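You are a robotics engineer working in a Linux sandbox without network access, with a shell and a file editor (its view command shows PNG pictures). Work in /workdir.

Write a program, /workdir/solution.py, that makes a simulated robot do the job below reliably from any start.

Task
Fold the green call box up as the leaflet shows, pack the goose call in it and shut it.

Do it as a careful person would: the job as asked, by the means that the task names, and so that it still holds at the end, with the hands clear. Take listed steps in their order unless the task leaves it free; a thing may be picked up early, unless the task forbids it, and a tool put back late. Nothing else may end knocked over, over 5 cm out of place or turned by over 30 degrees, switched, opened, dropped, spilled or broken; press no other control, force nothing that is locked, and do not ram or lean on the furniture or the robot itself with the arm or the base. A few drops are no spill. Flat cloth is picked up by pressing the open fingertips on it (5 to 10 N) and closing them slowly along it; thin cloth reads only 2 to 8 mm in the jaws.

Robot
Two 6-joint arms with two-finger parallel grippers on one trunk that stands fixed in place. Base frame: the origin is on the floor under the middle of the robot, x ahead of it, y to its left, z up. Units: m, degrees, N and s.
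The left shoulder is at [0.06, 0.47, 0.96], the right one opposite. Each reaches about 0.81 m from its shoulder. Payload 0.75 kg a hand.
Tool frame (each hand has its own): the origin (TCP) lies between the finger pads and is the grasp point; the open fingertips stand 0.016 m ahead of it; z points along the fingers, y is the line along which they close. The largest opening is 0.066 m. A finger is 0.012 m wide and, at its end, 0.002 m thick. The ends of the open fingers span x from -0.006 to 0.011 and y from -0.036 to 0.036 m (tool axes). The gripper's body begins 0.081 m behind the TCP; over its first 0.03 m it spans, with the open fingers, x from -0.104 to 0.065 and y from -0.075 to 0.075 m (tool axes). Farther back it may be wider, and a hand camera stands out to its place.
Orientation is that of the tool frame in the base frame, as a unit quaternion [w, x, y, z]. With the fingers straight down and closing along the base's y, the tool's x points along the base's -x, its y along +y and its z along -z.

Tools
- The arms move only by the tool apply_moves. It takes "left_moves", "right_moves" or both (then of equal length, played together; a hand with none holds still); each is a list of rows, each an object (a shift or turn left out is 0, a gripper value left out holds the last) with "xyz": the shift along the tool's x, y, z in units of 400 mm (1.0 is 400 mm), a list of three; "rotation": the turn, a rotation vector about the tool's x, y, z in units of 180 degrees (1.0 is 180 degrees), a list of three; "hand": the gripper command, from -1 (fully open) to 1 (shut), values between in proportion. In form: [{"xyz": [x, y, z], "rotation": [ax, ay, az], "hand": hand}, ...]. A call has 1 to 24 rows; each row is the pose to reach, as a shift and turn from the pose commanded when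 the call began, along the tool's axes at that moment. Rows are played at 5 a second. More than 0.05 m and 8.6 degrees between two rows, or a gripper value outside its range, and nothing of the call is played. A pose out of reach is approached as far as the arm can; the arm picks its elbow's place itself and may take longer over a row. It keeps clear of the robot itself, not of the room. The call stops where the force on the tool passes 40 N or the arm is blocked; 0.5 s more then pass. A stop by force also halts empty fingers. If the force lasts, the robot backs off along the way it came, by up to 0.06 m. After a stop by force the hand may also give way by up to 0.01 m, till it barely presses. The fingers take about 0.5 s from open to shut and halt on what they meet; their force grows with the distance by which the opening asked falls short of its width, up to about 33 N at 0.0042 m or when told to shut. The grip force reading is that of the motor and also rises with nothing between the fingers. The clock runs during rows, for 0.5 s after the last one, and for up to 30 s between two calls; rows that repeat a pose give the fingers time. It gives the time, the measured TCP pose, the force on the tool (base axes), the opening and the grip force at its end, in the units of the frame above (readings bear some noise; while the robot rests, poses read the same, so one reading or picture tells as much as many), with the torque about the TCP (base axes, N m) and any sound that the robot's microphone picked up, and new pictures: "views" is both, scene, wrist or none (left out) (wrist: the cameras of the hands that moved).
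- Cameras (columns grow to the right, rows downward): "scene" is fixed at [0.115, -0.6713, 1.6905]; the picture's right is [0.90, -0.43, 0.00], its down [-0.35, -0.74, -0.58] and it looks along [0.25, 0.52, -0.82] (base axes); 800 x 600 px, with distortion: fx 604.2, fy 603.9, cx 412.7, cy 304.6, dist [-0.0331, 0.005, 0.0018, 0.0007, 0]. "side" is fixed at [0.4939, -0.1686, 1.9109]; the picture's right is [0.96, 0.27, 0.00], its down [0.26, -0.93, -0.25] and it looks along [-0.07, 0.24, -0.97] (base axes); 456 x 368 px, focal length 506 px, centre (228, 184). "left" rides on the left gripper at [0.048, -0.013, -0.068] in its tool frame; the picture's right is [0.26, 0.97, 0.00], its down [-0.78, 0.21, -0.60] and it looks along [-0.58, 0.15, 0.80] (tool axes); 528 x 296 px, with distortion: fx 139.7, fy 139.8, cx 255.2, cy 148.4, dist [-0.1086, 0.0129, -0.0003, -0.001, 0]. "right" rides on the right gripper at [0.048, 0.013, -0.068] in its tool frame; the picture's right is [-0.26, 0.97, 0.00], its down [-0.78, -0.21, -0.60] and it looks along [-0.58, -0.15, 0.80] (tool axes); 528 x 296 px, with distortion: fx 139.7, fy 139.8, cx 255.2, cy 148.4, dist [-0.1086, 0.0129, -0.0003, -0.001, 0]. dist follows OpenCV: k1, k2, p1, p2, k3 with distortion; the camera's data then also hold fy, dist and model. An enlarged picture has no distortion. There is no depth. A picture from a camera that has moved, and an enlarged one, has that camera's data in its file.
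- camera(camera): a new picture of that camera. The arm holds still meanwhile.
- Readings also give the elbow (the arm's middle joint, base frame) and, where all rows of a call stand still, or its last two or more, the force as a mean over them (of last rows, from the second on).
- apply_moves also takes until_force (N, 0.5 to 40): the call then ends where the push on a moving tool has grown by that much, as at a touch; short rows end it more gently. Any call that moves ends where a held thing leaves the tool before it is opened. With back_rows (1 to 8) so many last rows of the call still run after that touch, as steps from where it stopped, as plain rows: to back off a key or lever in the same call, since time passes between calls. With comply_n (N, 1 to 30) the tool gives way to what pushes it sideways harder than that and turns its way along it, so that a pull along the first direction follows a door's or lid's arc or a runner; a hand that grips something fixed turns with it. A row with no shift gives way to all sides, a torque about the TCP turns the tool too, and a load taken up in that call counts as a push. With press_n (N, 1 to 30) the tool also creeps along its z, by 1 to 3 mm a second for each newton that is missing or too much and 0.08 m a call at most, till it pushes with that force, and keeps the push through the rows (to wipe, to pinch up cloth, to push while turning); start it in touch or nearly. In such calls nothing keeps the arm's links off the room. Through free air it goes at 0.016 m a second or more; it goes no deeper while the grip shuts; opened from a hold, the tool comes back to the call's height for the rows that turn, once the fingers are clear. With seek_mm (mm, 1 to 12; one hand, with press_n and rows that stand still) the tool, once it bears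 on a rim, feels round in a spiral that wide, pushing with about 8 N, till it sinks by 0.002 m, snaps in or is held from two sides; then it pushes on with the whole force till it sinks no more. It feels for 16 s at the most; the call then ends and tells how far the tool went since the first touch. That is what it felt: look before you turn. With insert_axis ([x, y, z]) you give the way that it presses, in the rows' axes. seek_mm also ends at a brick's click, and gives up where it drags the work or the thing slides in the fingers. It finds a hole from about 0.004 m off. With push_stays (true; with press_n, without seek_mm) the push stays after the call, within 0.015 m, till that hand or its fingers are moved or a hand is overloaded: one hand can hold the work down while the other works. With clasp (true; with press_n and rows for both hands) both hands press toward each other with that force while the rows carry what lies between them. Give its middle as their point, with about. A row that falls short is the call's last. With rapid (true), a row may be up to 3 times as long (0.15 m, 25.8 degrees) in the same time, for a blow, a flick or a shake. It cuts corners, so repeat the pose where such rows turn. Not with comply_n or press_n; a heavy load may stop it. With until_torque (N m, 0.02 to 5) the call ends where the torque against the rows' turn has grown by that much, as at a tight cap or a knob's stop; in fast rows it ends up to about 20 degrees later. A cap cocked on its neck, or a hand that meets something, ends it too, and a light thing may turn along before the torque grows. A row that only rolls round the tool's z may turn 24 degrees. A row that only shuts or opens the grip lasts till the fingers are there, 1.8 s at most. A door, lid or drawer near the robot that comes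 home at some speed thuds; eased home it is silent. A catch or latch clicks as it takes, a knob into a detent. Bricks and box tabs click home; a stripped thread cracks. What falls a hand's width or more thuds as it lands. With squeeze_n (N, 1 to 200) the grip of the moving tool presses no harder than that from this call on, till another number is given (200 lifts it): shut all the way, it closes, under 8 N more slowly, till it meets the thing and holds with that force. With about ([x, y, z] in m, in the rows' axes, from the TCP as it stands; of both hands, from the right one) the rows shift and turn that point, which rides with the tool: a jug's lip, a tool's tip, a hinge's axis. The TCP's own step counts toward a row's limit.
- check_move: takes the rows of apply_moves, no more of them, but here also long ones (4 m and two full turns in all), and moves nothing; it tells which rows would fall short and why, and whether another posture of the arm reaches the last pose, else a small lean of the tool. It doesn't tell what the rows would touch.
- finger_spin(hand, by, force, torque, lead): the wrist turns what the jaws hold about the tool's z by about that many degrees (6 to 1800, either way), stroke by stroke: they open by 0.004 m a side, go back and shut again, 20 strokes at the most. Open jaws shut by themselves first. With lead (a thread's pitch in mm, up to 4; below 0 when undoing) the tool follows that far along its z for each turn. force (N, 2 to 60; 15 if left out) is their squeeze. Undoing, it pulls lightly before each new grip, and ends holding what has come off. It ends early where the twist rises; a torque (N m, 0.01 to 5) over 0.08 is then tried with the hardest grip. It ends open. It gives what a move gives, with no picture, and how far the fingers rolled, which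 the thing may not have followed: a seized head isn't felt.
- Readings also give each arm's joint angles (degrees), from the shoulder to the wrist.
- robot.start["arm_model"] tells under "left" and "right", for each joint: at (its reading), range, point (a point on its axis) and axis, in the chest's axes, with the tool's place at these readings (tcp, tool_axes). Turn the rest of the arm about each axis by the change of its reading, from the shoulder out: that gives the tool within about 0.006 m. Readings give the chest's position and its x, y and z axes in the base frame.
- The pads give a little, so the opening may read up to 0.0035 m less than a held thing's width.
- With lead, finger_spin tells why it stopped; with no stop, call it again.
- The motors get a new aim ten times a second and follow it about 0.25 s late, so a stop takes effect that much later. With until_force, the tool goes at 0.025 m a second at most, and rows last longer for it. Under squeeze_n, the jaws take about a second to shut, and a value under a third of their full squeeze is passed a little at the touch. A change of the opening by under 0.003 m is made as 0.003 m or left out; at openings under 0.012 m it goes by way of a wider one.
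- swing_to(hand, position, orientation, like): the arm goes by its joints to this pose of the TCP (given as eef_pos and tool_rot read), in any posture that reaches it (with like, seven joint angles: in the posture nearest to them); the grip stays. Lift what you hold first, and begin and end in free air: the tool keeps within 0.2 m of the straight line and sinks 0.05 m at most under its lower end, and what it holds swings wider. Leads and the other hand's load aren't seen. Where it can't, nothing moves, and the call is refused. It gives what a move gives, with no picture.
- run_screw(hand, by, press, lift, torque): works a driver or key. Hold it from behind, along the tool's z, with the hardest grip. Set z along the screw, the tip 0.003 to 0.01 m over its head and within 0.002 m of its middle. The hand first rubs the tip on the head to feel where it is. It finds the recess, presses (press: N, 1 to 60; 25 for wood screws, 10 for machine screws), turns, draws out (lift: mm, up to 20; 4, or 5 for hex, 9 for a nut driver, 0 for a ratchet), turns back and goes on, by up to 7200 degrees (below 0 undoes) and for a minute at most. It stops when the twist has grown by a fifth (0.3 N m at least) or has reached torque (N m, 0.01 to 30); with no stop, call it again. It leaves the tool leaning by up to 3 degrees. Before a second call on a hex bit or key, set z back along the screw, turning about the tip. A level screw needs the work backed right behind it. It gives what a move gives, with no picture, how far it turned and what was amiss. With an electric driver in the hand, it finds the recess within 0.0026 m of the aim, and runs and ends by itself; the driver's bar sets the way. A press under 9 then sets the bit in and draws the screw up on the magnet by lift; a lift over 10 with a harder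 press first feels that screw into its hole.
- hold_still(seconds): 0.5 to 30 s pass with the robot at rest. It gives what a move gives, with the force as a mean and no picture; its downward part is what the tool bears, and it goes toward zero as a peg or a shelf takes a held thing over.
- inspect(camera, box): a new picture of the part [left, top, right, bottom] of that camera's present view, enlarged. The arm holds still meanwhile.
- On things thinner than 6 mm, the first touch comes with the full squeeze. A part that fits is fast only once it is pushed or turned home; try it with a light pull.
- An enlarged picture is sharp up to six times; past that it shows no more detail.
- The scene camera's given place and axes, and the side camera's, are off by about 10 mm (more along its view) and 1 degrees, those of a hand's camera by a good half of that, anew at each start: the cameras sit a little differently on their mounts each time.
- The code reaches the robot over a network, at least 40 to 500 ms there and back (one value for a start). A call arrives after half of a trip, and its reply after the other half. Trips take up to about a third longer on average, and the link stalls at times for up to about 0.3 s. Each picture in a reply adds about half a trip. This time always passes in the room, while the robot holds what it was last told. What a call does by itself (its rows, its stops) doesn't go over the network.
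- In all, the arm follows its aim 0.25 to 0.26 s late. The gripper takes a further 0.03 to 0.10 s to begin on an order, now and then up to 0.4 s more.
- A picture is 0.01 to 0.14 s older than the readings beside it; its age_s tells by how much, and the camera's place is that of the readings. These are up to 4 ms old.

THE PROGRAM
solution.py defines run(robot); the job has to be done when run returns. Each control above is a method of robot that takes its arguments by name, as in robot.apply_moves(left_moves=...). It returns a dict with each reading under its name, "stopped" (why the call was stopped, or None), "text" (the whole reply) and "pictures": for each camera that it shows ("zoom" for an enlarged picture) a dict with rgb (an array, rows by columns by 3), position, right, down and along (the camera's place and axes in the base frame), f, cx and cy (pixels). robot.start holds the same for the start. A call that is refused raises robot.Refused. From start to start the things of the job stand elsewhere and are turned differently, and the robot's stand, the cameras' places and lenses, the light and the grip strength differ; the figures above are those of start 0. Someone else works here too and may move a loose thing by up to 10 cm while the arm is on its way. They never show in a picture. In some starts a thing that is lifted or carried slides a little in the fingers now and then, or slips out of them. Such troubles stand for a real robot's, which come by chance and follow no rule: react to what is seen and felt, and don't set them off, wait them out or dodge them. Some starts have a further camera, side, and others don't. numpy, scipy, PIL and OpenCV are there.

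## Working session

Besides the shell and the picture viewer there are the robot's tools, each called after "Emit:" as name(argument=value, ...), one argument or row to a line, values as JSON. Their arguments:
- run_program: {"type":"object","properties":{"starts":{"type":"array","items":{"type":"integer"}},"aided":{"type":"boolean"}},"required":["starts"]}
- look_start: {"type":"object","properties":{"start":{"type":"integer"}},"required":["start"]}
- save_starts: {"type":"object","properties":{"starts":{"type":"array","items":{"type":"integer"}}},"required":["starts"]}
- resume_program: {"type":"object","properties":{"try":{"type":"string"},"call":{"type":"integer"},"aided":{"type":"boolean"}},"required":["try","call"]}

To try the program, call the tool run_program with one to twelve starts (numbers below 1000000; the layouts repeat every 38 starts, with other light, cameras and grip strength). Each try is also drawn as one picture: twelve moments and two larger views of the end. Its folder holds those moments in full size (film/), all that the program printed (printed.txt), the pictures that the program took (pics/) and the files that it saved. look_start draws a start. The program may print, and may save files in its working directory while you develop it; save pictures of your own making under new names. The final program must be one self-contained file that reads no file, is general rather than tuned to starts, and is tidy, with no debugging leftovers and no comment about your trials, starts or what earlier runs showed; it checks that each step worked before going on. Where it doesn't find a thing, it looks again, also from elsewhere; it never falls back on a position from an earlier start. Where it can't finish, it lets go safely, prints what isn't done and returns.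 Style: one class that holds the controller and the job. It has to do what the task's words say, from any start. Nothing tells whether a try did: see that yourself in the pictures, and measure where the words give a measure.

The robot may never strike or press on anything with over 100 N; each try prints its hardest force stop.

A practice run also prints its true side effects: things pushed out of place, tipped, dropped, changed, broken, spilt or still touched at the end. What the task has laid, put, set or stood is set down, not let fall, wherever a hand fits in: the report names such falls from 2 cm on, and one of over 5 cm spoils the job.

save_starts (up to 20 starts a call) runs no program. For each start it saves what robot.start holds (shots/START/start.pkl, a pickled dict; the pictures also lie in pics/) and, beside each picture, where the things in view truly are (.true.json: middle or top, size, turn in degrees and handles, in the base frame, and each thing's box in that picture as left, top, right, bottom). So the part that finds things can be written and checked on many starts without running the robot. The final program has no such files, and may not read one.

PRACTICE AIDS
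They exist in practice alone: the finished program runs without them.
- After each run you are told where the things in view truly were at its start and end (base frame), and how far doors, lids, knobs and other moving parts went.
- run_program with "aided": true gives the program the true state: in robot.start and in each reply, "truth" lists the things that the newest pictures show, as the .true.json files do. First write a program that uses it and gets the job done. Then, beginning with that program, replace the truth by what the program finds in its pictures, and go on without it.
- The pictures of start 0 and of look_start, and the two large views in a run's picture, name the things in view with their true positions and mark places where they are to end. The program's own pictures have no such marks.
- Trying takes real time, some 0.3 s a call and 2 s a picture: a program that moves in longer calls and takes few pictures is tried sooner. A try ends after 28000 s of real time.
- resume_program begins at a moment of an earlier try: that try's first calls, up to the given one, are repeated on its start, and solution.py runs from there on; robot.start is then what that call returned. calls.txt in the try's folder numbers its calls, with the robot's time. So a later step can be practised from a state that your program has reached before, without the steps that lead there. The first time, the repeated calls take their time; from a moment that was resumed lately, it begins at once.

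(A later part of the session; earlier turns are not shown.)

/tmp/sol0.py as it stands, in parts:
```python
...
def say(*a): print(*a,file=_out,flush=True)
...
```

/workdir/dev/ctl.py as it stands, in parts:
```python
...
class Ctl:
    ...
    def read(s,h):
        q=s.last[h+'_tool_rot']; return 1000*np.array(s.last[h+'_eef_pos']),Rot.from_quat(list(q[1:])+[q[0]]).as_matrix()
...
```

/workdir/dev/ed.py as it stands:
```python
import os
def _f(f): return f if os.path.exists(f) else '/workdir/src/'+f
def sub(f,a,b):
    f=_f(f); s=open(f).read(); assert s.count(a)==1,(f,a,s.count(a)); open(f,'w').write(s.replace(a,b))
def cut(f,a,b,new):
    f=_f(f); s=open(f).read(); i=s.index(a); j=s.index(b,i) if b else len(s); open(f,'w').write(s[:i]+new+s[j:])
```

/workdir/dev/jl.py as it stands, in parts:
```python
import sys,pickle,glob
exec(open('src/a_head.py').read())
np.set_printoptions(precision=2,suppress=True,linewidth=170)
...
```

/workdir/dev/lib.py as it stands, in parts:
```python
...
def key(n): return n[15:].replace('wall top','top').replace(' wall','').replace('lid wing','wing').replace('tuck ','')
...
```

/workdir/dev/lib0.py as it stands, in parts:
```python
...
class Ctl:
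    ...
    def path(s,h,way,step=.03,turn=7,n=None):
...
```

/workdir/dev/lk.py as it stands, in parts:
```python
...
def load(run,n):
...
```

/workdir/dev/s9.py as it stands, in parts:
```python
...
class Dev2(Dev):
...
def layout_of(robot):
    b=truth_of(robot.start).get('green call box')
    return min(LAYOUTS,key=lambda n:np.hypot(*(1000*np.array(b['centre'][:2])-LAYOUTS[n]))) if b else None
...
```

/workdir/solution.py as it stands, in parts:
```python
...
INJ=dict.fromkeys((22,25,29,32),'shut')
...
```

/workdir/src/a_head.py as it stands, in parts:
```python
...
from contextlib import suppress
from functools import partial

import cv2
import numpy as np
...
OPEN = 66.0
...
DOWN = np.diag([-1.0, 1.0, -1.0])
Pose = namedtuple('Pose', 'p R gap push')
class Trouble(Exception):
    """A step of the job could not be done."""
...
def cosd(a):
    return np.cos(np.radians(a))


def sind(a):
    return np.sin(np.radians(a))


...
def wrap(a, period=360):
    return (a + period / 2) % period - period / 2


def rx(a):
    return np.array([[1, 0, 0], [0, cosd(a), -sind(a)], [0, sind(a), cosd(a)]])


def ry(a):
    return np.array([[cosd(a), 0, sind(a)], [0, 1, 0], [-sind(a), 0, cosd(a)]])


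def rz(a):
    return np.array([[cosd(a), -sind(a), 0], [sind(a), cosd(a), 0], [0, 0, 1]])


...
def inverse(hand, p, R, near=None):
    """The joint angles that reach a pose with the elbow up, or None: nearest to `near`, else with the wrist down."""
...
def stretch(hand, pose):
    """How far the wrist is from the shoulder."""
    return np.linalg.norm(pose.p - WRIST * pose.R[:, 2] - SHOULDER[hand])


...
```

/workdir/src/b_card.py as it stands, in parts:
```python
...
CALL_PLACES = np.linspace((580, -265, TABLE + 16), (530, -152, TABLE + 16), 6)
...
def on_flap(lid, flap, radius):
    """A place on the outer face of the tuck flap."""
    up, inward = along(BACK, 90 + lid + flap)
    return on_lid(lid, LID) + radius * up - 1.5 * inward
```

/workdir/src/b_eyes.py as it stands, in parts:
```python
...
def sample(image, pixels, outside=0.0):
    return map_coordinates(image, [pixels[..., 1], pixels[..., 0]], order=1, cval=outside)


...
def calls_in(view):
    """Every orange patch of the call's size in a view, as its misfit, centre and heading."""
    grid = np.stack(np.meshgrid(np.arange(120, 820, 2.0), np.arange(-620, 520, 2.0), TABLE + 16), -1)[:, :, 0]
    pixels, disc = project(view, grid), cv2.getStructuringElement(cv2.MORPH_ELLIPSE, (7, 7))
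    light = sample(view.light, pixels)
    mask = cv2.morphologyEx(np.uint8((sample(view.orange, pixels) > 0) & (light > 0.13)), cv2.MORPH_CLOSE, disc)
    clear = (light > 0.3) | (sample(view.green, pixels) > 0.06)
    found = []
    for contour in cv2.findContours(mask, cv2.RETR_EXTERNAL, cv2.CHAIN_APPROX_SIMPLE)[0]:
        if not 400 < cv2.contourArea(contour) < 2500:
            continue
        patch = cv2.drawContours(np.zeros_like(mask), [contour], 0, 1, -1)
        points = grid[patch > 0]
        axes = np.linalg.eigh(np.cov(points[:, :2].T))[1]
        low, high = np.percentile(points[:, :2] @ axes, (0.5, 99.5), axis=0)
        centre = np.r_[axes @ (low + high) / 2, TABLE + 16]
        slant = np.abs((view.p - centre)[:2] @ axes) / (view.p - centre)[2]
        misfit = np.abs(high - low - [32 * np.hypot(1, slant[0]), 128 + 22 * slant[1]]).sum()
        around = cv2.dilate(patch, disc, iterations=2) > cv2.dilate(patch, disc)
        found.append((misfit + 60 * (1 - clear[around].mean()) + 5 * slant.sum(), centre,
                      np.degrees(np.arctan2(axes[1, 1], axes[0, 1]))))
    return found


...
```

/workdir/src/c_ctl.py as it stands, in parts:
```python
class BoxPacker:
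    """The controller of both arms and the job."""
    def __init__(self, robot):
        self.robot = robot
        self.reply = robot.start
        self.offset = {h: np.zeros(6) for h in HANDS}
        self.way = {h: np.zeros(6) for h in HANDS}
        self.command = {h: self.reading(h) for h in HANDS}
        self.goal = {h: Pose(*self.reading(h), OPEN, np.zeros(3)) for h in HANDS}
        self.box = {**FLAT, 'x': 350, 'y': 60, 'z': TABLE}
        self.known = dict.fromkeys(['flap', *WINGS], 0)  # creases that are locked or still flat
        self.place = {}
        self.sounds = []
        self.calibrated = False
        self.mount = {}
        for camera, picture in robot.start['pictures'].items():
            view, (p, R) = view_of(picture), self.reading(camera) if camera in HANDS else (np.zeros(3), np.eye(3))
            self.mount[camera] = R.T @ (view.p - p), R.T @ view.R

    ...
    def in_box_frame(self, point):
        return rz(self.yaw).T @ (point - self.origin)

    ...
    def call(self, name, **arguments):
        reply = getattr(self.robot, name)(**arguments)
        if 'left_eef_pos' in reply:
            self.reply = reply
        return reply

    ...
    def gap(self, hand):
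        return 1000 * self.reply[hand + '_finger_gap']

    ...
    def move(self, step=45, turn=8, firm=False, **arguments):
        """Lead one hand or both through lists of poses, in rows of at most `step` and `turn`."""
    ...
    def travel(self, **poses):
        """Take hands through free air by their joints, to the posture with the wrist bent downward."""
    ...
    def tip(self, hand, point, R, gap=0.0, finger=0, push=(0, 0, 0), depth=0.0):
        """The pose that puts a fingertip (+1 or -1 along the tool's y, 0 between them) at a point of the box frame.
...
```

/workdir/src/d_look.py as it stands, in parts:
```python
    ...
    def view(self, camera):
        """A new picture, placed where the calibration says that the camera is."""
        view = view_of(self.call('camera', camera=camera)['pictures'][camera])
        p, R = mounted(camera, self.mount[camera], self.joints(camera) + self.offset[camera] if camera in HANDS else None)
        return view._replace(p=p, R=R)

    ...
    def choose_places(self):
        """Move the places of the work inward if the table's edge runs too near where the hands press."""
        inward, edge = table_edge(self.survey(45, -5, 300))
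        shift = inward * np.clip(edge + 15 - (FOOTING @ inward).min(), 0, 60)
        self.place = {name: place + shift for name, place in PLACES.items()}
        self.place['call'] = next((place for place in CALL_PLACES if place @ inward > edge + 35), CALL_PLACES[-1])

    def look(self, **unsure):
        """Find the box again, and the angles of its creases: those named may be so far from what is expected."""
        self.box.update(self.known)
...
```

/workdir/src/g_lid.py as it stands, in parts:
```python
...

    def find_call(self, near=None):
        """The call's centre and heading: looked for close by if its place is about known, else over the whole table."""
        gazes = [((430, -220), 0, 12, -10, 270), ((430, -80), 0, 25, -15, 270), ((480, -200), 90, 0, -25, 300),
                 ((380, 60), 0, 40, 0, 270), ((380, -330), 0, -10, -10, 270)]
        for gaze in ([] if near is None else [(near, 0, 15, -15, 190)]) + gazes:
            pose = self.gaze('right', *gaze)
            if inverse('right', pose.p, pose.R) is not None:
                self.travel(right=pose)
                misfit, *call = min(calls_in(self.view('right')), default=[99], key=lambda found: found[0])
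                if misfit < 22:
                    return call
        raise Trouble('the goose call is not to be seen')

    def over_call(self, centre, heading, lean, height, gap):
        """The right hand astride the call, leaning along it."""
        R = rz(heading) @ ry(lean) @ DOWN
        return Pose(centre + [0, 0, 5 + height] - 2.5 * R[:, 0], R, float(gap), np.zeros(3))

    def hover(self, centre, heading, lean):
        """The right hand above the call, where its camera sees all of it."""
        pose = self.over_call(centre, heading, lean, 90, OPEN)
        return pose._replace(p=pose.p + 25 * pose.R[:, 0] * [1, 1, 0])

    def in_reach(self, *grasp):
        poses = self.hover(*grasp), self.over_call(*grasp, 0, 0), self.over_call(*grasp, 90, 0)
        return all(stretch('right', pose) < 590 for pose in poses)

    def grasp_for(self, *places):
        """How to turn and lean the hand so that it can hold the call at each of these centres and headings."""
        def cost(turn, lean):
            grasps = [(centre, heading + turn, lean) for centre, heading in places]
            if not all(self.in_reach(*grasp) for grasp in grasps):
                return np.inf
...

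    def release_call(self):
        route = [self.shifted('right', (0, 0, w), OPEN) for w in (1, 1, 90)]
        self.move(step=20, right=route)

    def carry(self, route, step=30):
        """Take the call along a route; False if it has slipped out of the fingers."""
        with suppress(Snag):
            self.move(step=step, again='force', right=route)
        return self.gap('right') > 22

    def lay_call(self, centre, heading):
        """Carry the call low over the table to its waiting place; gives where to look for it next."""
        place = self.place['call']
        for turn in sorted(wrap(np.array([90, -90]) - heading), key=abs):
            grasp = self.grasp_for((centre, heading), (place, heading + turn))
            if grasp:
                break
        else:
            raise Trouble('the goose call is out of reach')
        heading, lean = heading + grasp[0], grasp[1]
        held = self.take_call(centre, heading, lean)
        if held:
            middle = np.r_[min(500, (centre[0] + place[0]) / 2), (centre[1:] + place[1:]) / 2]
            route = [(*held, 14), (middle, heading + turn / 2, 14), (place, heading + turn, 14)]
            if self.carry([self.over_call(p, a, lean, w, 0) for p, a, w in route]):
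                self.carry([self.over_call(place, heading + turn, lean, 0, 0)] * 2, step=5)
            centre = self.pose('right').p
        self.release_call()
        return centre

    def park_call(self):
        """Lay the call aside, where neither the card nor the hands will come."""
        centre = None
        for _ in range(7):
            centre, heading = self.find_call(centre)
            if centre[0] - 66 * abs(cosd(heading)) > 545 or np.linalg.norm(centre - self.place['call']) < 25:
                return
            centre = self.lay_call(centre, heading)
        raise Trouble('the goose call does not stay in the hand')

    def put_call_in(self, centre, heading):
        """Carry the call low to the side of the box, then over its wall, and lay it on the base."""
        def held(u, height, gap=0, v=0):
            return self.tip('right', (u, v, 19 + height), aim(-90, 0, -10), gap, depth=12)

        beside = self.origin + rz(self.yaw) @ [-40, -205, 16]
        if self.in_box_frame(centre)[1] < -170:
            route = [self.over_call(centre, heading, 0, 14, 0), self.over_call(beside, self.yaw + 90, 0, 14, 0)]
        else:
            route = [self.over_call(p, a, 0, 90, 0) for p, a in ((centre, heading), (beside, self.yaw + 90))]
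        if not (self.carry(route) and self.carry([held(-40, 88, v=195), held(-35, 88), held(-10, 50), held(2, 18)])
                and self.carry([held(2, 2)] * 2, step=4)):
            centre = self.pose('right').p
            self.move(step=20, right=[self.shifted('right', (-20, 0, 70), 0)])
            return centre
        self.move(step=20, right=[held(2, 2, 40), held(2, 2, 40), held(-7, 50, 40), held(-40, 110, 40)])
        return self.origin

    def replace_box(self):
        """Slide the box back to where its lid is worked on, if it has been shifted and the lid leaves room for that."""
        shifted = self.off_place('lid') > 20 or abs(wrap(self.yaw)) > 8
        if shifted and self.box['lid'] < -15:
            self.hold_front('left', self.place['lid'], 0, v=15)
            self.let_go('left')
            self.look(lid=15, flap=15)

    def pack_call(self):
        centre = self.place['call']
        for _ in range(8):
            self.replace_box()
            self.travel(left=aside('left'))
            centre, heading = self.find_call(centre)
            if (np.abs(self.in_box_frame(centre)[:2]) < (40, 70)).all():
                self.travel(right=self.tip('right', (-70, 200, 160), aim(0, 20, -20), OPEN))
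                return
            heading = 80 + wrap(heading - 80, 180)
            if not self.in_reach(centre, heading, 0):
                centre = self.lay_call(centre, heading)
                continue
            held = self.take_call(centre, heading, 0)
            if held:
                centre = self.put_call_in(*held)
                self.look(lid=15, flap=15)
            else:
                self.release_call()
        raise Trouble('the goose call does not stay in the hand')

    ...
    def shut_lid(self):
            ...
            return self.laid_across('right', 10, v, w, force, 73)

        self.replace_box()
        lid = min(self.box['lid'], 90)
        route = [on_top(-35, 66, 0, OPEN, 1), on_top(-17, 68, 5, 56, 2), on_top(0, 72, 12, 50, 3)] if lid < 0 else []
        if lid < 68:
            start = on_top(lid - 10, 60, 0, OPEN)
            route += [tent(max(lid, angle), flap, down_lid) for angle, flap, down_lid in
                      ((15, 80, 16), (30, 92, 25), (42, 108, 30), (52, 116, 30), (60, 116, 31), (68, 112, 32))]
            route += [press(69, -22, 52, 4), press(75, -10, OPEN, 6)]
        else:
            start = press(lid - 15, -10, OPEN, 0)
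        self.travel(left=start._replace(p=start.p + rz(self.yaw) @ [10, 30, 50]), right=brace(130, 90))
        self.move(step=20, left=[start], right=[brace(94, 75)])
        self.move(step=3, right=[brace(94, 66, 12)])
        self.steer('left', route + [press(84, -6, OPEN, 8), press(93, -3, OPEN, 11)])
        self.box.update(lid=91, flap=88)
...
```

```bash
cd /workdir && grep -h "places" runs/085*/out.txt; cp -r src /tmp/src_085; cat > /tmp/e.py <<'E'
exec(open('/workdir/dev/ed.py').read())
cut('g_lid.py','    def find_call','    def release_call','''    def find_call(self, near=None):
        """The call's centre and heading: looked for close by if its place is about known, else over the whole table."""
        close = [(near, 0, 15, -15, 190), (near, 90, 0, -25, 210), (near, -45, 15, -30, 210)]
        wide = [((430, -220), 0, 12, -10, 270), ((430, -80), 0, 25, -15, 270), ((480, -200), 90, 0, -25, 300),
                ((380, 60), 0, 40, 0, 270), ((380, -330), 0, -10, -10, 270), ((600, -220), 45, 0, -30, 260)]
        for gaze in wide if near is None else close + wide:
            pose = self.gaze('right', *gaze)
            if inverse('right', pose.p, pose.R) is not None:
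                self.travel(right=pose)
                misfit, *call = min(calls_in(self.view('right')), default=[99], key=lambda found: found[0])
                if misfit < 22:
                    return call
        raise Trouble('the goose call is not to be seen')

    def take_call(self, grasp):
        """Check from just above that the call still lies there, and grip it; the grasp as it is if that worked."""
        for _ in range(3):
            self.travel(right=hover(grasp))
            found = [call for misfit, *call in calls_in(self.view('right')) if misfit < 30]
            centre, heading = min(found, default=(0, 0), key=lambda call: np.linalg.norm(call[0] - grasp.centre))
            moved, turned = np.linalg.norm(centre - grasp.centre), wrap(heading - grasp.heading, 180)
            if moved > 40 or abs(turned) > 20:
                return None
            grasp = grasp._replace(centre=centre, heading=grasp.heading + turned)
            if moved < 12:
                break
        wide = OPEN - 0.7 * abs(grasp.roll)  # keeps the lower finger off the table
        stages = (50, wide), (0, wide), (0, wide), (0, 0), (0, 0)
        self.move(step=15, right=[over_call(grasp, height, gap) for height, gap in stages])
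        return grasp if 22 < self.gap('right') < 38 else None

''')
cut('g_lid.py','    def lay_call','    def park_call','''    def lay_call(self, centre, heading):
        """Carry the call low over the table to its waiting place; gives where to look for it next."""
        grasp, end = plan_carry(centre, heading, self.place['call'], self.call_heading)
        held = self.take_call(grasp)
        if held:
            middle = (centre + end.centre) / 2
            halfway = end._replace(centre=np.r_[min(500, middle[0]), middle[1:]], heading=(grasp.heading + end.heading) / 2)
            if self.carry([over_call(stage, 14) for stage in (held, halfway, end)]):
                self.carry([over_call(end, abs(held.roll) / 5)] * 2, step=5)
            centre = self.pose('right').p
        self.release_call()
        return centre

''')
sub('g_lid.py','''    def put_call_in(self, centre, heading):''','''    def put_call_in(self, grasp):''')
sub('g_lid.py','''(u, v, 19 + height), aim''','''(u, v, 19 + abs(grasp.roll) / 5 + height), aim''')
cut('g_lid.py','        beside = self.origin','        if not (self.carry','''        beside = Grasp(self.origin + rz(self.yaw) @ [-40, -205, 16], self.yaw + 90, 0, 0)
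        route = [over_call(stage, 14 if self.in_box_frame(grasp.centre)[1] < -170 else 90) for stage in (grasp, beside)]
''')
cut('g_lid.py','            heading = 80 + wrap','                self.look(lid=15','''            grasps = (Grasp(centre, 80 + wrap(heading - 80, 180), 0, roll) for roll in ROLLS)
            grasp = next(filter(in_reach, grasps), None)
            if not grasp:
                centre = self.lay_call(centre, heading)
                continue
            held = self.take_call(grasp)
            if held:
                centre = self.put_call_in(held)
''')
open('/workdir/src/b_grasp.py','w').write('''

# The right hand astride the call: the call's place, and how far the hand leans along it and is rolled about it.
Grasp = namedtuple('Grasp', 'centre heading lean roll')
LEANS, ROLLS = range(-48, 49, 8), sorted(range(-24, 25, 4), key=abs)


def over_call(grasp, height, gap=0):
    axes = rz(grasp.heading) @ rx(grasp.roll)
    R = axes @ ry(grasp.lean) @ DOWN
    return Pose(grasp.centre + (5 + abs(grasp.roll) / 5 + height) * axes[:, 2] - 2.5 * R[:, 0], R, gap, np.zeros(3))


def hover(grasp):
    """The pose above the call from which the hand's camera sees all of it."""
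    pose = over_call(grasp, 90, OPEN)
    return pose._replace(p=pose.p + 25 * pose.R[:, 0] * [1, 1, 0])


def in_reach(grasp):
    return all(stretch('right', pose) < 590 for pose in (hover(grasp), over_call(grasp, 0), over_call(grasp, 90)))


def plan_carry(centre, heading, place, end_heading):
    """The most upright grasps with which the call can be taken where it lies and laid at another place."""
    plans = []
    for turn, flip, lean in product(wrap(end_heading - heading + np.array([0, 180])), (0, 180), LEANS):
        first = next(filter(in_reach, (Grasp(centre, heading + flip, lean, roll) for roll in ROLLS)), None)
        last = Grasp(place, heading + flip + turn, lean, 0)
        if first and in_reach(last):
            wrist = np.array([inverse('right', *over_call(grasp, 0)[:2])[5] for grasp in (first, last)])
            if np.ptp(wrist) < 190 and np.abs(wrist).max() < 165:
                plans.append((10 * abs(lean) + 20 * abs(first.roll) + 3 * abs(turn) + np.abs(wrist).max(), first, last))
    if not plans:
        raise Trouble('the goose call is out of reach')
    return min(plans, key=lambda plan: plan[0])[1:]
''')
sub('a_head.py','from functools import partial\n','from functools import partial\nfrom itertools import product\n')
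sub('b_eyes.py','(sample(view.orange, pixels) > 0) &','(sample(view.orange, pixels) > 0.06) &')
sub('c_ctl.py','        self.place = {}\n','        self.place = {}\n        self.call_heading = 90\n')
sub('d_look.py','''CALL_PLACES[-1])
''','''CALL_PLACES[-1])
        if self.place['call'] @ inward < edge + 90:
            self.call_heading = 90 + np.degrees(np.arctan2(inward[1], inward[0]))
''')
E
python3 /tmp/e.py; cat > /tmp/a.py <<'E'
exec(open('/workdir/dev/lib.py').read())
rng=np.random.default_rng(0)
for n in range(38):
    T={}
    for g in glob.glob('shots/%d/pics/*.true.json'%n):
        d=json.load(open(g)); d=d if isinstance(d,list) else d.get('things',d); T.update({t['name']:t for t in d})
    c=T['goose call']; p=1000*np.array(c['centre']); place,eh=(CALL_PLACES[0],90) if n!=27 else (CALL_PLACES[4],135)
    a,b=plan_carry(p,c['yaw'],place,eh); bad=0; tilt=[]
    for k in range(40):
        ang=rng.uniform(0,360); q=p+rng.uniform(55,100)*np.array([cosd(ang),sind(ang),0])
        try: g=plan_carry(q,c['yaw']+rng.uniform(-45,45),place,eh)[0]; tilt.append((abs(g.lean),abs(g.roll)))
        except Trouble: bad+=1
    if bad or a.lean or a.roll or np.max(tilt)>0: print(n,p,'h',round(a.heading),'lean',a.lean,'roll',a.roll,'turn',round(b.heading-a.heading),'bad',bad,np.max(tilt,0))
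p=np.array([580,-272,756.]); res=[]
for k in range(300):
    ang=rng.uniform(0,360); q=p+rng.uniform(55,100)*np.array([cosd(ang),sind(ang),0]); h=90+rng.uniform(-45,45)
    g=next(filter(in_reach,(Grasp(q,80+wrap(h-80,180),0,r) for r in ROLLS)),None)
    if g: res.append(abs(g.roll)); continue
    try: plan_carry(q,h,CALL_PLACES[0],90); res.append(50)
    except Trouble: res.append(99)
print(np.unique(res,return_counts=True))
E
python3 /tmp/a.py
```

```text
  places [0 0 0] [580 -265 756] [60, -203]
  places [0 0 0] [580 -265 756] [60, -203]
  places [0 0 0] [580 -265 756] [-3, 181]
  places [23 23 0] [540 -175 756] [45, 219]
  places [0 0 0] [580 -265 756] [60, -203]
  places [0 0 0] [580 -265 756] [60, -203]
  places [0 0 0] [580 -265 756] [60, -203]
  places [0 0 0] [580 -265 756] [0, 220]
  places [0 0 0] [580 -265 756] [-3, 181]
  places [0 0 0] [580 -265 756] [60, -203]
  places [0 0 0] [580 -265 756] [0, 215]
  places [0 0 0] [580 -265 756] [60, -203]
0 [513. -82. 756.] h 57 lean -8 roll 0 turn 33 bad 0 [48 24]
1 [ 491. -181.  756.] h 116 lean 0 roll 0 turn -26 bad 0 [0 8]
7 [ 483. -144.  756.] h 145 lean 0 roll 0 turn -55 bad 0 [ 8 12]
9 [398. -58. 756.] h 23 lean 0 roll 0 turn 67 bad 0 [16  8]
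11 [ 582. -177.  756.] h 75 lean -8 roll 0 turn 15 bad 1 [32 24]
12 [ 472. -143.  756.] h 102 lean 0 roll 0 turn -12 bad 0 [8 8]
13 [ 479. -119.  756.] h 15 lean 0 roll 0 turn 75 bad 0 [16  8]
16 [433. -27. 756.] h 57 lean 0 roll 0 turn 33 bad 0 [32  8]
19 [ 503. -171.  756.] h 124 lean 0 roll 0 turn -34 bad 0 [16 12]
24 [ 525. -116.  756.] h 21 lean 0 roll 4 turn 69 bad 0 [32  8]
27 [ 666. -172.  756.] h 2 lean -32 roll 0 turn -47 bad 10 [48 24]
30 [ 577. -108.  756.] h 355 lean -16 roll 4 turn 95 bad 4 [48 24]
31 [ 556. -100.  756.] h 42 lean -16 roll 0 turn 48 bad 0 [48  4]
36 [458.  12. 756.] h 354 lean -8 roll 8 turn 96 bad 3 [48 24]
37 [420. -83. 756.] h 38 lean 0 roll 0 turn 52 bad 0 [16  8]
(array([ 0,  4,  8, 12, 16, 20, 24, 50]), array([169,  24,  38,  22,  17,  11,  11,   8]))
```

```bash
cd /workdir && sed -i 's/LEANS, ROLLS = range(-48, 49, 8)/LEANS, ROLLS = range(-48, 41, 8)/' src/b_grasp.py; awk '/== packed/{f=1} f' runs/085_start98/out.txt | cut -c1-190 | head -90
```

```text
== packed call 314 t=697
INJECT
#315 L[207 41 203] e[-3 1 -0] F[-18 11 -3] R[11 130 91] e[1 -0 1] g0.0 |
#316 L[198 11 147] e[-2 1 -5] R[10 93 74] e[-0 -1 -1] g0.0 | T=65
#317 R[7 94 64] e[-3 0 -2] g0.0 F[-4 2 22] | Lid=-46 Ri=85 Rt=95
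#318 L[158 14 172] e[1 4 -4] F[19 -16 -2] | Lid=-30
#319 L[112 14 172] e[2 4 -4] F[17 -14 -1] | B=91 Lid=-13 T=69
#320 L[64 11 160] e[-3 1 -4] F[15 -13 0] | Lid=5 T=73
#321 L[29 9 140] e[-2 -1 -4] F[-13 13 -0] | Lid=16 Rt=94 T=78
#322 L[15 11 126] e[-1 1 -2] F[14 -16 0] | Lid=31 T=75
#323 L[5 11 114] e[-1 1 -1] F[10 -13 -0] | Lid=43 T=74
#324 L[-3 11 105] e[-1 1 -1] | Lid=54
#325 L[-7 12 97] e[-0 2 -1] | Lid=61 T=73
#326 L[-11 11 88] e[-0 1 -1] | Lid=69 T=72
#327 L[-14 11 82] e[-5 1 -6] | Lid=75 T=74
#328 L[-11 11 76] e[1 1 -6] | Lid=80 T=65
#329 L[-12 11 69] e[2 1 -2] | F=91 Lid=86 T=53
#330 L[-12 11 68] e[3 1 7] F[-10 19 27] | Lid=87 T=43
#331 R[10 93 67] e[0 -1 1] g0.0 | T=39 call=(366,9,759,91)
#332 R[11 93 78] e[1 -1 1] g0.0 | T=36
#333 R[11 155 117] e[1 1 -1] g0.0 | T=35
#334 | T=34
#335 L[-11 11 122] e[3 0 1] | Lid=52 T=53 box=(359,14,741,1) call=(364,9,759,92)
#336 L[-13 396 202] e[1 1 -2] R[-23 396 205] e[1 -3 1] |
#337 |
#338 L[-15 251 176] e[0 1 -1] R[-22 226 201] e[0 0 1] |
  look 0.79 [-4.9 3.2 0.2] {'flap': (90, 53), 'left wing': (116, 96), 'right wing': (28, 96)}
FAILED-shut
== failedshut call 341 t=765
#342 L[22 40 176] e[-0 -0 1] R[11 131 89] e[1 1 -1] g0.0 |
#343 L[14 11 127] e[2 1 1] R[12 94 74] e[2 -0 -1] g0.0 |
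#344 R[9 95 64] e[-0 1 -2] g0.0 F[0 0 19] |
#345 L[-18 12 106] e[-2 2 -5] F[6 -15 -4] | Li=88 Lid=66 T=62 box=(360,14,741,0) call=(365,9,759,91)
#346 L[-12 10 102] e[-4 0 -4] | T=76
#347 L[-10 11 97] e[-6 1 -6] | Lid=68 T=92
#348 L[-8 13 98] e[-3 2 -5] | Lid=69 Rt=95 box=(366,14,741,-3) call=(370,9,759,89)
#349 L[-10 12 94] e[-3 2 -4] | Lt=91 Lid=72 T=89 box=(367,14,741,-3) call=(371,9,759,88)
#350 L[-11 15 86] e[-0 5 -3] | Lid=75 Ri=84 T=87 box=(370,14,741,-5) call=(374,9,759,87)
#351 L[-2 17 84] e[8 6 -3] | Lid=74 T=73
#352 L[-8 15 73] e[4 5 -8] | Lid=83 T=65
#353 L[-9 15 69] e[5 4 -2] F[-6 14 14] | Lid=86 T=47
#354 L[-9 14 68] e[6 3 7] F[-10 24 29] | Lid=87 T=35
#355 R[10 94 66] e[0 0 0] g0.0 | Ri=85 Rt=94 T=32 box=(370,10,741,-5) call=(374,5,759,86)
#356 R[12 93 79] e[2 -1 1] g0.0 |
#357 R[11 156 116] e[1 2 -2] g0.0 | T=31
#358 | box=(370,9,741,-5) call=(375,4,759,86)
#359 L[-10 11 123] e[4 0 2] | Lid=52 T=50 box=(367,10,741,-5) call=(371,6,759,87)
#360 L[-8 397 204] e[0 1 -1] R[-24 396 203] e[1 -1 -1] |
#361 |
#362 L[-12 235 176] e[1 2 -1] R[-25 242 200] e[0 -0 0] |
  look 0.76 [-5.7 4.2 1.5] {'flap': (85, 50), 'left wing': (134, 96), 'right wing': (21, 96)}
FAILED-shut
== failedshut call 365 t=827
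#366 L[22 40 176] e[0 -0 1] R[11 130 91] e[1 0 1] g0.0 |
#367 L[13 9 124] e[1 -1 -0] R[11 93 75] e[1 -1 -0] g0.0 |
#368 R[9 94 64] e[-1 0 -2] g0.0 F[-5 3 20] |
#369 L[-18 11 106] e[-2 1 -5] | Lid=67 T=60
#370 L[-13 9 100] e[-4 -1 -6] | T=77
#371 L[-11 10 96] e[-6 0 -7] | Lid=70 T=89 call=(372,6,759,87)
#372 L[-8 14 95] e[-3 4 -8] | Lid=72 Rt=95 box=(374,11,741,-8) call=(378,6,759,84)
#373 L[-9 14 92] e[-2 3 -6] | Lid=73 T=88 box=(376,10,741,-9) call=(380,5,759,83)
#374 L[-11 14 86] e[-1 4 -3] | Li=89 Lid=75 call=(380,5,759,82)
#375 L[-5 16 81] e[5 6 -6] | Lid=76 T=69
#376 L[-9 16 73] e[3 6 -8] | Lt=90 Lid=83 T=64
#377 L[-10 16 69] e[4 5 -2] F[-8 14 14] | Lid=86 T=48
#378 L[-10 15 68] e[5 4 7] F[-12 20 28] | Lid=87 T=34
#379 R[10 93 68] e[0 -1 2] g0.0 | T=31 box=(377,8,741,-9) call=(381,3,759,82)
#380 R[11 93 79] e[1 -1 1] g0.0 |
#381 R[10 154 118] e[0 0 -0] g0.0 |
#382 | box=(377,7,741,-9) call=(381,2,759,82)
#383 L[-11 12 122] e[4 1 1] | Lid=52 T=50 box=(374,8,741,-9) call=(379,3,759,83)
#384 L[-49 399 203] e[-1 2 -1] R[0 395 205] e[0 -0 1] |
#385 |
#386 L[-32 233 176] e[0 2 -1] R[-5 245 200] e[1 1 0] |
  look 0.76 [-4.4 4.0 1.0] {'flap': (88, 50), 'left wing': (142, 96), 'right wing': (22, 96)}
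FAILED-shut
== failedshut call 389 t=890
```

```bash
cd /workdir && cat > /tmp/a.py <<'E'
exec(open('/workdir/dev/lib.py').read())
for r in sorted(glob.glob('runs/07[89]*')+glob.glob('runs/08*')):
    if not os.path.exists(r+'/log.pkl'): continue
    txt=open(r+'/out.txt').read()
    if 'INJECT' in txt or '== packed' not in txt: continue
    L=pickle.load(open(r+'/log.pkl','rb')); st={}; row=[]
    for l in L:
        for t in l[3].get('truth',[]):
            if 'now' in t: st[key(t['name'])]=t['now']
        if 'steer' in l[6]['where']:
            lid,flap=st['lid'],st['flap']; tip=on_flap(lid,flap,54)
            if 35<lid<85: row.append('%2d/%3d(%3d,%2d)'%(lid,flap,tip[0],tip[2]))
    print(r[5:].ljust(13),' '.join(row[:7]),'wings',round(st['left wing']),round(st['right wing']),round(st['lid']))
E
python3 /tmp/a.py
```

```text
078_start80   44/104(-47,87) 55/114(-41,66) 62/116(-38,53) 68/115(-38,44) 62/104(-49,55) 74/101(-49,35) wings 94 96 92
078_start81   45/105(-47,85) 57/113(-42,63) 64/115(-39,51) 71/115(-37,41) 65/104(-49,50) 76/100(-49,31) wings 96 96 92
078_start82   46/105(-47,83) 58/112(-43,61) 64/114(-40,51) 70/115(-38,41) 65/103(-50,51) 78/ 99(-49,28) wings 96 96 92
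078_start83   46/104(-48,85) 57/111(-43,63) 65/112(-42,50) 70/112(-40,42) 65/103(-50,50) 78/ 99(-49,29) wings 95 96 92
078_start84   49/116(-38,75) 61/117(-38,56) 69/112(-41,43) 66/103(-50,49) 77/ 99(-49,30) wings 93 89 92
078_start85   46/109(-43,82) 59/114(-41,59) 67/115(-39,47) 70/113(-39,41) 68/102(-50,45) 80/ 98(-49,25) wings 96 96 92
080_start86   36/ 90(-51,111) 50/104(-49,77) 63/110(-45,54) 71/111(-41,40) 73/109(-42,36) 72/101(-51,39) 78/ 99(-49,28) wings 95 96 92
080_start88   36/ 90(-51,111) 50/102(-51,78) 63/110(-45,53) 69/107(-46,43) 72/108(-44,38) 69/102(-50,44) 83/ 95(-49,19) wings 98 97 92
080_start89   45/104(-47,86) 52/111(-43,70) 63/115(-40,53) 70/111(-42,41) 66/103(-50,49) 78/ 99(-49,28) wings 94 96 92
080_start90   45/106(-46,86) 56/112(-43,64) 63/112(-42,52) 70/111(-41,42) 66/103(-50,49) 79/ 98(-49,26) wings 95 96 91
080_start91   46/104(-48,84) 56/112(-43,65) 62/119(-36,54) 69/116(-37,43) 65/103(-50,50) 80/ 98(-49,25) wings 92 96 92
080_start92   47/103(-49,83) 59/109(-45,59) 67/110(-43,46) 72/108(-43,38) 70/101(-51,41) 78/ 99(-49,28) wings 98 97 92
080_start93   48/102(-50,82) 58/110(-45,61) 65/111(-42,49) 71/110(-42,40) 67/103(-50,47) 80/ 97(-49,24) wings 96 96 92
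080_start94   44/104(-47,87) 56/112(-43,64) 63/115(-40,52) 70/112(-41,41) 65/104(-49,50) 77/ 99(-49,29) wings 94 96 92
080_start95   47/105(-47,83) 59/113(-42,60) 65/115(-39,49) 70/112(-40,41) 66/103(-50,49) 80/ 97(-49,25) wings 96 96 92
080_start96   45/104(-47,85) 57/112(-43,63) 64/114(-40,51) 70/115(-38,41) 66/104(-50,50) 79/ 98(-49,27) wings 95 96 92
080_start97   35/ 90(-50,113) 48/103(-49,80) 60/110(-45,57) 67/112(-41,46) 71/114(-38,40) 66/104(-50,49) 79/ 98(-49,27) wings 89 96 92
085_start100  46/105(-46,84) 55/113(-42,65) 62/114(-40,54) 69/114(-39,43) 66/103(-50,49) 78/ 98(-49,27) wings 95 96 92
085_start104  46/102(-49,85) 58/111(-44,61) 66/115(-39,48) 71/112(-40,39) 66/103(-50,49) 80/ 97(-49,25) wings 95 96 92
085_start106  46/103(-48,85) 57/107(-47,64) 65/109(-45,50) 71/111(-41,40) 66/104(-50,50) 79/ 98(-49,27) wings 94 96 92
085_start107  35/ 88(-51,114) 47/100(-51,85) 56/112(-43,65) 64/111(-43,52) 71/112(-41,40) 65/103(-50,50) 78/ 98(-49,28) wings 89 96 92
085_start109  36/ 85(-54,114) 49/ 99(-53,81) 60/107(-47,59) 69/105(-47,43) 71/106(-45,39) 69/102(-50,44) 81/ 97(-49,24) wings 96 98 92
085_start99   46/105(-47,84) 56/114(-41,63) 63/116(-38,53) 69/115(-38,43) 66/104(-49,49) 80/ 98(-49,25) wings 96 96 92
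```

```bash
cd /workdir && cat > /tmp/e.py <<'E'
exec(open('/workdir/dev/ed.py').read())
sub('g_lid.py','((15, 80, 16), (30, 92, 25), (42, 108, 30), (52, 116, 30), (60, 116, 31), (68, 112, 32))','((15, 80, 16), (30, 94, 25), (42, 112, 30), (52, 121, 30), (60, 120, 31), (68, 113, 32))')
E
python3 /tmp/e.py; cat >> dev/s9.py <<'E'
def _park(c):
    BoxPacker.park_call(c)
    if INJ.get(layout_of(c.robot))!='roll': return
    place=np.array([500,-290,756.]); centre=c.place['call']
    for h0,lean,roll in ((90,0,24),(-90,0,-24),(90,0,16),(20,-32,12),(20,-48,24),(200,40,-24),(90,0,0)):
        centre,heading=c.find_call(centre)
        if abs(wrap(heading-h0,180))>25:
            g=c.take_call(Grasp(centre,h0+wrap(heading-h0,180),0,0)); e=Grasp(place,h0,0,0)
            c.carry([over_call(g,14),over_call(e,14),over_call(e,0),over_call(e,0)]); c.release_call(); centre,heading=c.find_call(place)
        say('TRY',h0,lean,roll)
        g=c.take_call(Grasp(centre,h0+wrap(heading-h0,180),lean,roll)); say('  got',g,c.gap('right'))
        if g:
            e=Grasp(place if lean else c.place['call'],h0,lean,0)
            c.carry([over_call(g,14),over_call(e,90),over_call(e,14)]); c.carry([over_call(e,abs(roll)/5)]*2,step=5); centre=e.centre
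        c.release_call()
    raise SystemError
Dev2.park_call=_park
_pack=BoxPacker.pack_call
def _pk(c):
    global ROLLS
    if INJ.get(layout_of(c.robot))=='packroll': ROLLS=[20]+ROLLS
    _pack(c)
Dev2.pack_call=_pk
E
python3 - <<'E'
exec(open('/workdir/dev/lib.py').read())
for h0,lean,roll in ((90,0,24),(90,0,-24),(-90,0,-24),(20,-48,24),(20,-48,-24),(200,40,-24),(200,40,24)):
    g=Grasp(np.array([580,-270,756.]),h0,lean,roll); print(h0,lean,roll,round(stretch('right',over_call(g,0))),inverse('right',*over_call(g,0)[:2]))
E
```

```text
90 0 24 638 None
90 0 -24 480 [ 25.   43.1  86.5 -20.1  30.  -49.4]
-90 0 -24 637 None
20 -48 24 419 [  13.2   42.9  103.6  125.1   26.  -114.4]
20 -48 -24 422 [  29.6   43.2  102.9 -120.4   27.   111.7]
200 40 -24 434 [12.6 42.6 99.7 96.5 23.2 93. ]
200 40 24 437 [ 30.1  42.9  98.9 -93.   24.8 -94.5]
```

```bash
cd /workdir && sed -i 's/((90,0,24),(-90,0,-24),(90,0,16),(20,-32,12),(20,-48,24),(200,40,-24),(90,0,0))/((90,0,-24),(-90,0,24),(90,0,-16),(20,-32,-12),(20,-48,-24),(200,40,24),(90,0,0))/; s/place=np.array(\[500,-290,756.\])/place=np.array([540,-280,756.])/' dev/s9.py && NS=1 INJ="{4:'roll',5:'roll',25:'packroll',26:'packroll',35:'packroll'}" F=3 python3 dev/mk.py s9.py && python3 dev/dry.py 11 | tail -12; python3 dev/dry.py 27 | tail -5
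```

```text
== wings call 192 t=511
  #197 ['fold_flap:1395'] {'left body': 2}
  #198 ['fold_flap:1395'] {'left body': 0}
  #199 ['fold_flap:1396'] {'left body': 0}
== flap call 205 t=543
  #209 ['carry:1266'] {'right body': 5}
== packed call 217 t=572
  #219 ['shut_lid:1444'] {'right table': -4}
  #223 ['steer:714'] {'left body': 5}
== shut call 241 t=636
The box is folded, packed and shut.
time 636 calls 241
  #227 ['shut_lid:1444'] {'right table': 0}
  #231 ['steer:714'] {'left body': 6}
== shut call 249 t=653
The box is folded, packed and shut.
time 653 calls 249
```

Emit:
run_program(
  starts=[110,111,112,113,114,115,116,117,118,119,140,141],
  aided=true,
)

```text
start 110: the program ran to its end; ended at 705 s after 338 calls; force stops 0; side effects: none; picture: runs/086_start110/film.png
truly, at the start (base frame, m): green call box middle [0.296, 0.015, 0.741], turned -57.0 degrees; goose call middle [0.409, -0.281, 0.756], turned -86.0 degrees; green call box inside top [0.3, 0.017, 0.743], turned -57.0 degrees; green call box right inner wall middle [0.403, -0.149, 0.741], turned to -0.0 degrees (shut 90.0, open 0.0); green call box right wall top middle [0.385, -0.122, 0.741], turned to -0.0 degrees (shut 90.0, open 0.0); green call box right front ear middle [0.293, -0.128, 0.741], turned to -0.0 degrees (shut 90.0, open 0.0); green call box back wall middle [0.365, 0.06, 0.741], turned to -0.0 degrees (shut 90.0, open 0.0); green call box right outer wall middle [0.367, -0.093, 0.741], turned to -0.0 degrees (shut 90.0, open 0.0); green call box lid middle [0.433, 0.103, 0.741], turned to -0.0 degrees (shut 90.0, open 0.0); green call box left back ear middle [0.3, 0.157, 0.741], turned to 0.0 degrees (shut 90.0, open 0.0); green call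 box right back ear middle [0.428, -0.04, 0.741], turned to 0.0 degrees (shut 90.0, open 0.0); green call box left outer wall middle [0.226, 0.123, 0.741], turned to -0.0 degrees (shut 90.0, open 0.0); green call box left lid wing middle [0.373, 0.195, 0.741], turned to 0.0 degrees (shut 90.0, open 0.0); green call box front wall middle [0.228, -0.03, 0.741], turned to 0.0 degrees (shut 90.0, open 0.0); green call box right lid wing middle [0.492, 0.012, 0.741], turned to 0.0 degrees (shut 90.0, open 0.0); green call box left wall top middle [0.208, 0.151, 0.741], turned to -0.0 degrees (shut 90.0, open 0.0)
truly, at the end (base frame, m): green call box middle [0.354, 0.019, 0.741], turned -91.0 degrees; goose call middle [0.356, 0.015, 0.759], turned -90.0 degrees; green call box inside top [0.358, 0.019, 0.743], turned -91.0 degrees; green call box left wall top middle [0.356, 0.115, 0.802], turned to 91.4 degrees (shut 90.0, open 0.0); green call box right wall top middle [0.351, -0.076, 0.802], turned to 92.7 degrees (shut 90.0, open 0.0); green call box left outer wall middle [0.356, 0.118, 0.772], turned to 89.5 degrees (shut 90.0, open 0.0); green call box right outer wall middle [0.351, -0.079, 0.772], turned to 89.6 degrees (shut 90.0, open 0.0); green call box left inner wall middle [0.356, 0.111, 0.773], turned to 88.0 degrees (shut 90.0, open 0.0); green call box left lid wing middle [0.357, 0.104, 0.778], turned to 95.6 degrees (shut 90.0, open 0.0); green call box right front ear middle [0.322, -0.075, 0.771], turned to 90.0 degrees (shut 90.0, open 0.0); green call box right inner wall middle [0.351, -0.072, 0.773], turned to 86.6 degrees (shut 90.0, open 0.0); green call box right lid wing middle [0.353, -0.065, 0.778], turned to 95.7 degrees (shut 90.0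, open 0.0); green call box right back ear middle [0.379, -0.076, 0.77], turned to 90.1 degrees (shut 90.0, open 0.0); green call box left back ear middle [0.384, 0.114, 0.77], turned to 89.5 degrees (shut 90.0, open 0.0); green call box lid middle [0.354, 0.019, 0.8], turned to 91.5 degrees (shut 90.0, open 0.0); green call box front wall middle [0.302, 0.021, 0.772], turned to 89.2 degrees (shut 90.0, open 0.0)
truly, parts that move: green call box right inner wall turns from 90 (shut) to 0 (open) degrees: -0 at the start, -0.1 to 109.5 on the way, 86.6 at the end; green call box right wall top turns from 90 (shut) to 0 (open) degrees: -0 at the start, -0.1 to 98.5 on the way, 92.7 at the end; green call box right front ear turns from 90 (shut) to 0 (open) degrees: -0 at the start, -22.5 to 172 on the way, 90 at the end; green call box back wall turns from 90 (shut) to 0 (open) degrees: -0 at the start, -0.5 to 151.1 on the way, 91.2 at the end; green call box right outer wall turns from 90 (shut) to 0 (open) degrees: -0 at the start, -0 to 90.6 on the way, 89.6 at the end; green call box lid turns from 90 (shut) to 0 (open) degrees: -0 at the start, -91.2 to 91.5 on the way, 91.5 at the end; green call box left back ear turns from 90 (shut) to 0 (open) degrees: 0 at the start, -40.4 to 163.6 on the way, 89.5 at the end; green call box right back ear turns from 90 (shut) to 0 (open) degrees: 0 at the start, -40.4 to 163.5 on the way, 90.1 at the end
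The box is folded, packed and shut.

start 111: the program ran to its end; ended at 733 s after 343 calls; force stops 1, the hardest at 40 N; side effects: none; picture: runs/086_start111/film.png
truly, at the start (base frame, m): green call box middle [0.382, 0.051, 0.741], turned -66.0 degrees; goose call middle [0.388, -0.218, 0.756], turned 138.0 degrees; green call box inside top [0.386, 0.053, 0.743], turned -66.0 degrees; green call box right front ear middle [0.355, -0.089, 0.741], turned to -0.0 degrees (shut 90.0, open 0.0); green call box left outer wall middle [0.331, 0.169, 0.741], turned to -0.0 degrees (shut 90.0, open 0.0); green call box left front ear middle [0.262, 0.127, 0.741], turned to -0.0 degrees (shut 90.0, open 0.0); green call box left wall top middle [0.317, 0.2, 0.741], turned to -0.0 degrees (shut 90.0, open 0.0); green call box right wall top middle [0.447, -0.098, 0.741], turned to -0.0 degrees (shut 90.0, open 0.0); green call box right outer wall middle [0.434, -0.067, 0.741], turned to -0.0 degrees (shut 90.0, open 0.0); green call box left back ear middle [0.409, 0.191, 0.741], turned to 0.0 degrees (shut 90.0, open 0.0); green call box left inner wall middle [0.304, 0.231, 0.741], turned to -0.0 degrees (shut 90.0, open 0.0); green call box right inner wall middle [0.46, -0.129, 0.741], turned to -0.0 degrees (shut 90.0, open 0.0); green call box front wall middle [0.307, 0.018, 0.741], turned to 0.0 degrees (shut 90.0, open 0.0); green call box back wall middle [0.458, 0.084, 0.741], turned to -0.0 degrees (shut 90.0, open 0.0); green call box left lid wing middle [0.488, 0.216, 0.741], turned to 0.0 degrees (shut 90.0, open 0.0); green call box right back ear middle [0.503, -0.025, 0.741], turned to 0.0 degrees (shut 90.0, open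 0.0)
truly, at the end (base frame, m): green call box middle [0.357, 0.018, 0.741], turned -90.0 degrees; goose call middle [0.359, 0.009, 0.759], turned 92.0 degrees; green call box left wall top middle [0.356, 0.113, 0.802], turned to 91.9 degrees (shut 90.0, open 0.0); green call box right wall top middle [0.358, -0.077, 0.802], turned to 93.1 degrees (shut 90.0, open 0.0); green call box left outer wall middle [0.356, 0.116, 0.772], turned to 89.6 degrees (shut 90.0, open 0.0); green call box right outer wall middle [0.358, -0.081, 0.772], turned to 89.6 degrees (shut 90.0, open 0.0); green call box left front ear middle [0.327, 0.113, 0.771], turned to 89.4 degrees (shut 90.0, open 0.0); green call box left inner wall middle [0.356, 0.109, 0.773], turned to 87.4 degrees (shut 90.0, open 0.0); green call box left lid wing middle [0.358, 0.103, 0.778], turned to 95.3 degrees (shut 90.0, open 0.0); green call box right inner wall middle [0.358, -0.074, 0.772], turned to 86.2 degrees (shut 90.0, open 0.0); green call box right lid wing middle [0.359, -0.067, 0.778], turned to 95.7 degrees (shut 90.0, open 0.0); green call box left back ear middle [0.385, 0.113, 0.77], turned to 89.5 degrees (shut 90.0, open 0.0); green call box right back ear middle [0.386, -0.077, 0.77], turned to 90.0 degrees (shut 90.0, open 0.0); green call box lid middle [0.357, 0.018, 0.8], turned to 91.5 degrees (shut 90.0, open 0.0); green call box front wall middle [0.305, 0.017, 0.772], turned to 89.2 degrees (shut 90.0, open 0.0); green call box tuck flap middle [0.308, 0.017, 0.771], turned to 88.1 degrees (shut 90.0, open 0.0)
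truly, parts that move: green call box right front ear turns from 90 (shut) to 0 (open) degrees: -0 at the start, -30.6 to 172 on the way, 89.7 at the end; green call box left outer wall turns from 90 (shut) to 0 (open) degrees: -0 at the start, -0 to 90.8 on the way, 89.6 at the end; green call box left front ear turns from 90 (shut) to 0 (open) degrees: -0 at the start, -30.6 to 172 on the way, 89.4 at the end; green call box left wall top turns from 90 (shut) to 0 (open) degrees: -0 at the start, -0.1 to 98.4 on the way, 91.9 at the end; green call box right wall top turns from 90 (shut) to 0 (open) degrees: -0 at the start, -0.1 to 98.8 on the way, 93.1 at the end; green call box right outer wall turns from 90 (shut) to 0 (open) degrees: -0 at the start, -0 to 90.6 on the way, 89.6 at the end; green call box left back ear turns from 90 (shut) to 0 (open) degrees: 0 at the start, -33.7 to 164.9 on the way, 89.5 at the end; green call box left inner wall turns from 90 (shut) to 0 (open) degrees: -0 at the start, -0.1 to 106.9 on the way, 87.4 at the end
The box is folded, packed and shut.

start 112: the program ran to its end; ended at 772 s after 365 calls; force stops 1, the hardest at 40 N; side effects: none; picture: runs/086_start112/film.png
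truly, at the start (base frame, m): green call box middle [0.306, 0.215, 0.741], turned -85.0 degrees; goose call middle [0.458, 0.012, 0.756], turned 174.0 degrees; green call box inside top [0.31, 0.215, 0.743], turned -85.0 degrees; green call box right inner wall middle [0.324, 0.02, 0.741], turned to -0.0 degrees (shut 90.0, open 0.0); green call box right wall top middle [0.321, 0.053, 0.741], turned to -0.0 degrees (shut 90.0, open 0.0); green call box right outer wall middle [0.318, 0.086, 0.741], turned to -0.0 degrees (shut 90.0, open 0.0); green call box right front ear middle [0.236, 0.091, 0.741], turned to -0.0 degrees (shut 90.0, open 0.0); green call box right back ear middle [0.397, 0.105, 0.741], turned to 0.0 degrees (shut 90.0, open 0.0); green call box front wall middle [0.225, 0.208, 0.741], turned to 0.0 degrees (shut 90.0, open 0.0); green call box right lid wing middle [0.478, 0.121, 0.741], turned to 0.0 degrees (shut 90.0, open 0.0); green call box back wall middle [0.388, 0.222, 0.741], turned to -0.0 degrees (shut 90.0, open 0.0); green call box left wall top middle [0.292, 0.377, 0.741], turned to -0.0 degrees (shut 90.0, open 0.0); green call box left outer wall middle [0.295, 0.343, 0.741], turned to -0.0 degrees (shut 90.0, open 0.0); green call box left inner wall middle [0.289, 0.41, 0.741], turned to -0.0 degrees (shut 90.0, open 0.0); green call box left front ear middle [0.216, 0.325, 0.741], turned to -0.0 degrees (shut 90.0, open 0.0); green call box lid middle [0.468, 0.229, 0.741], turned to -0.0 degrees (shut 90.0, open 0.0)
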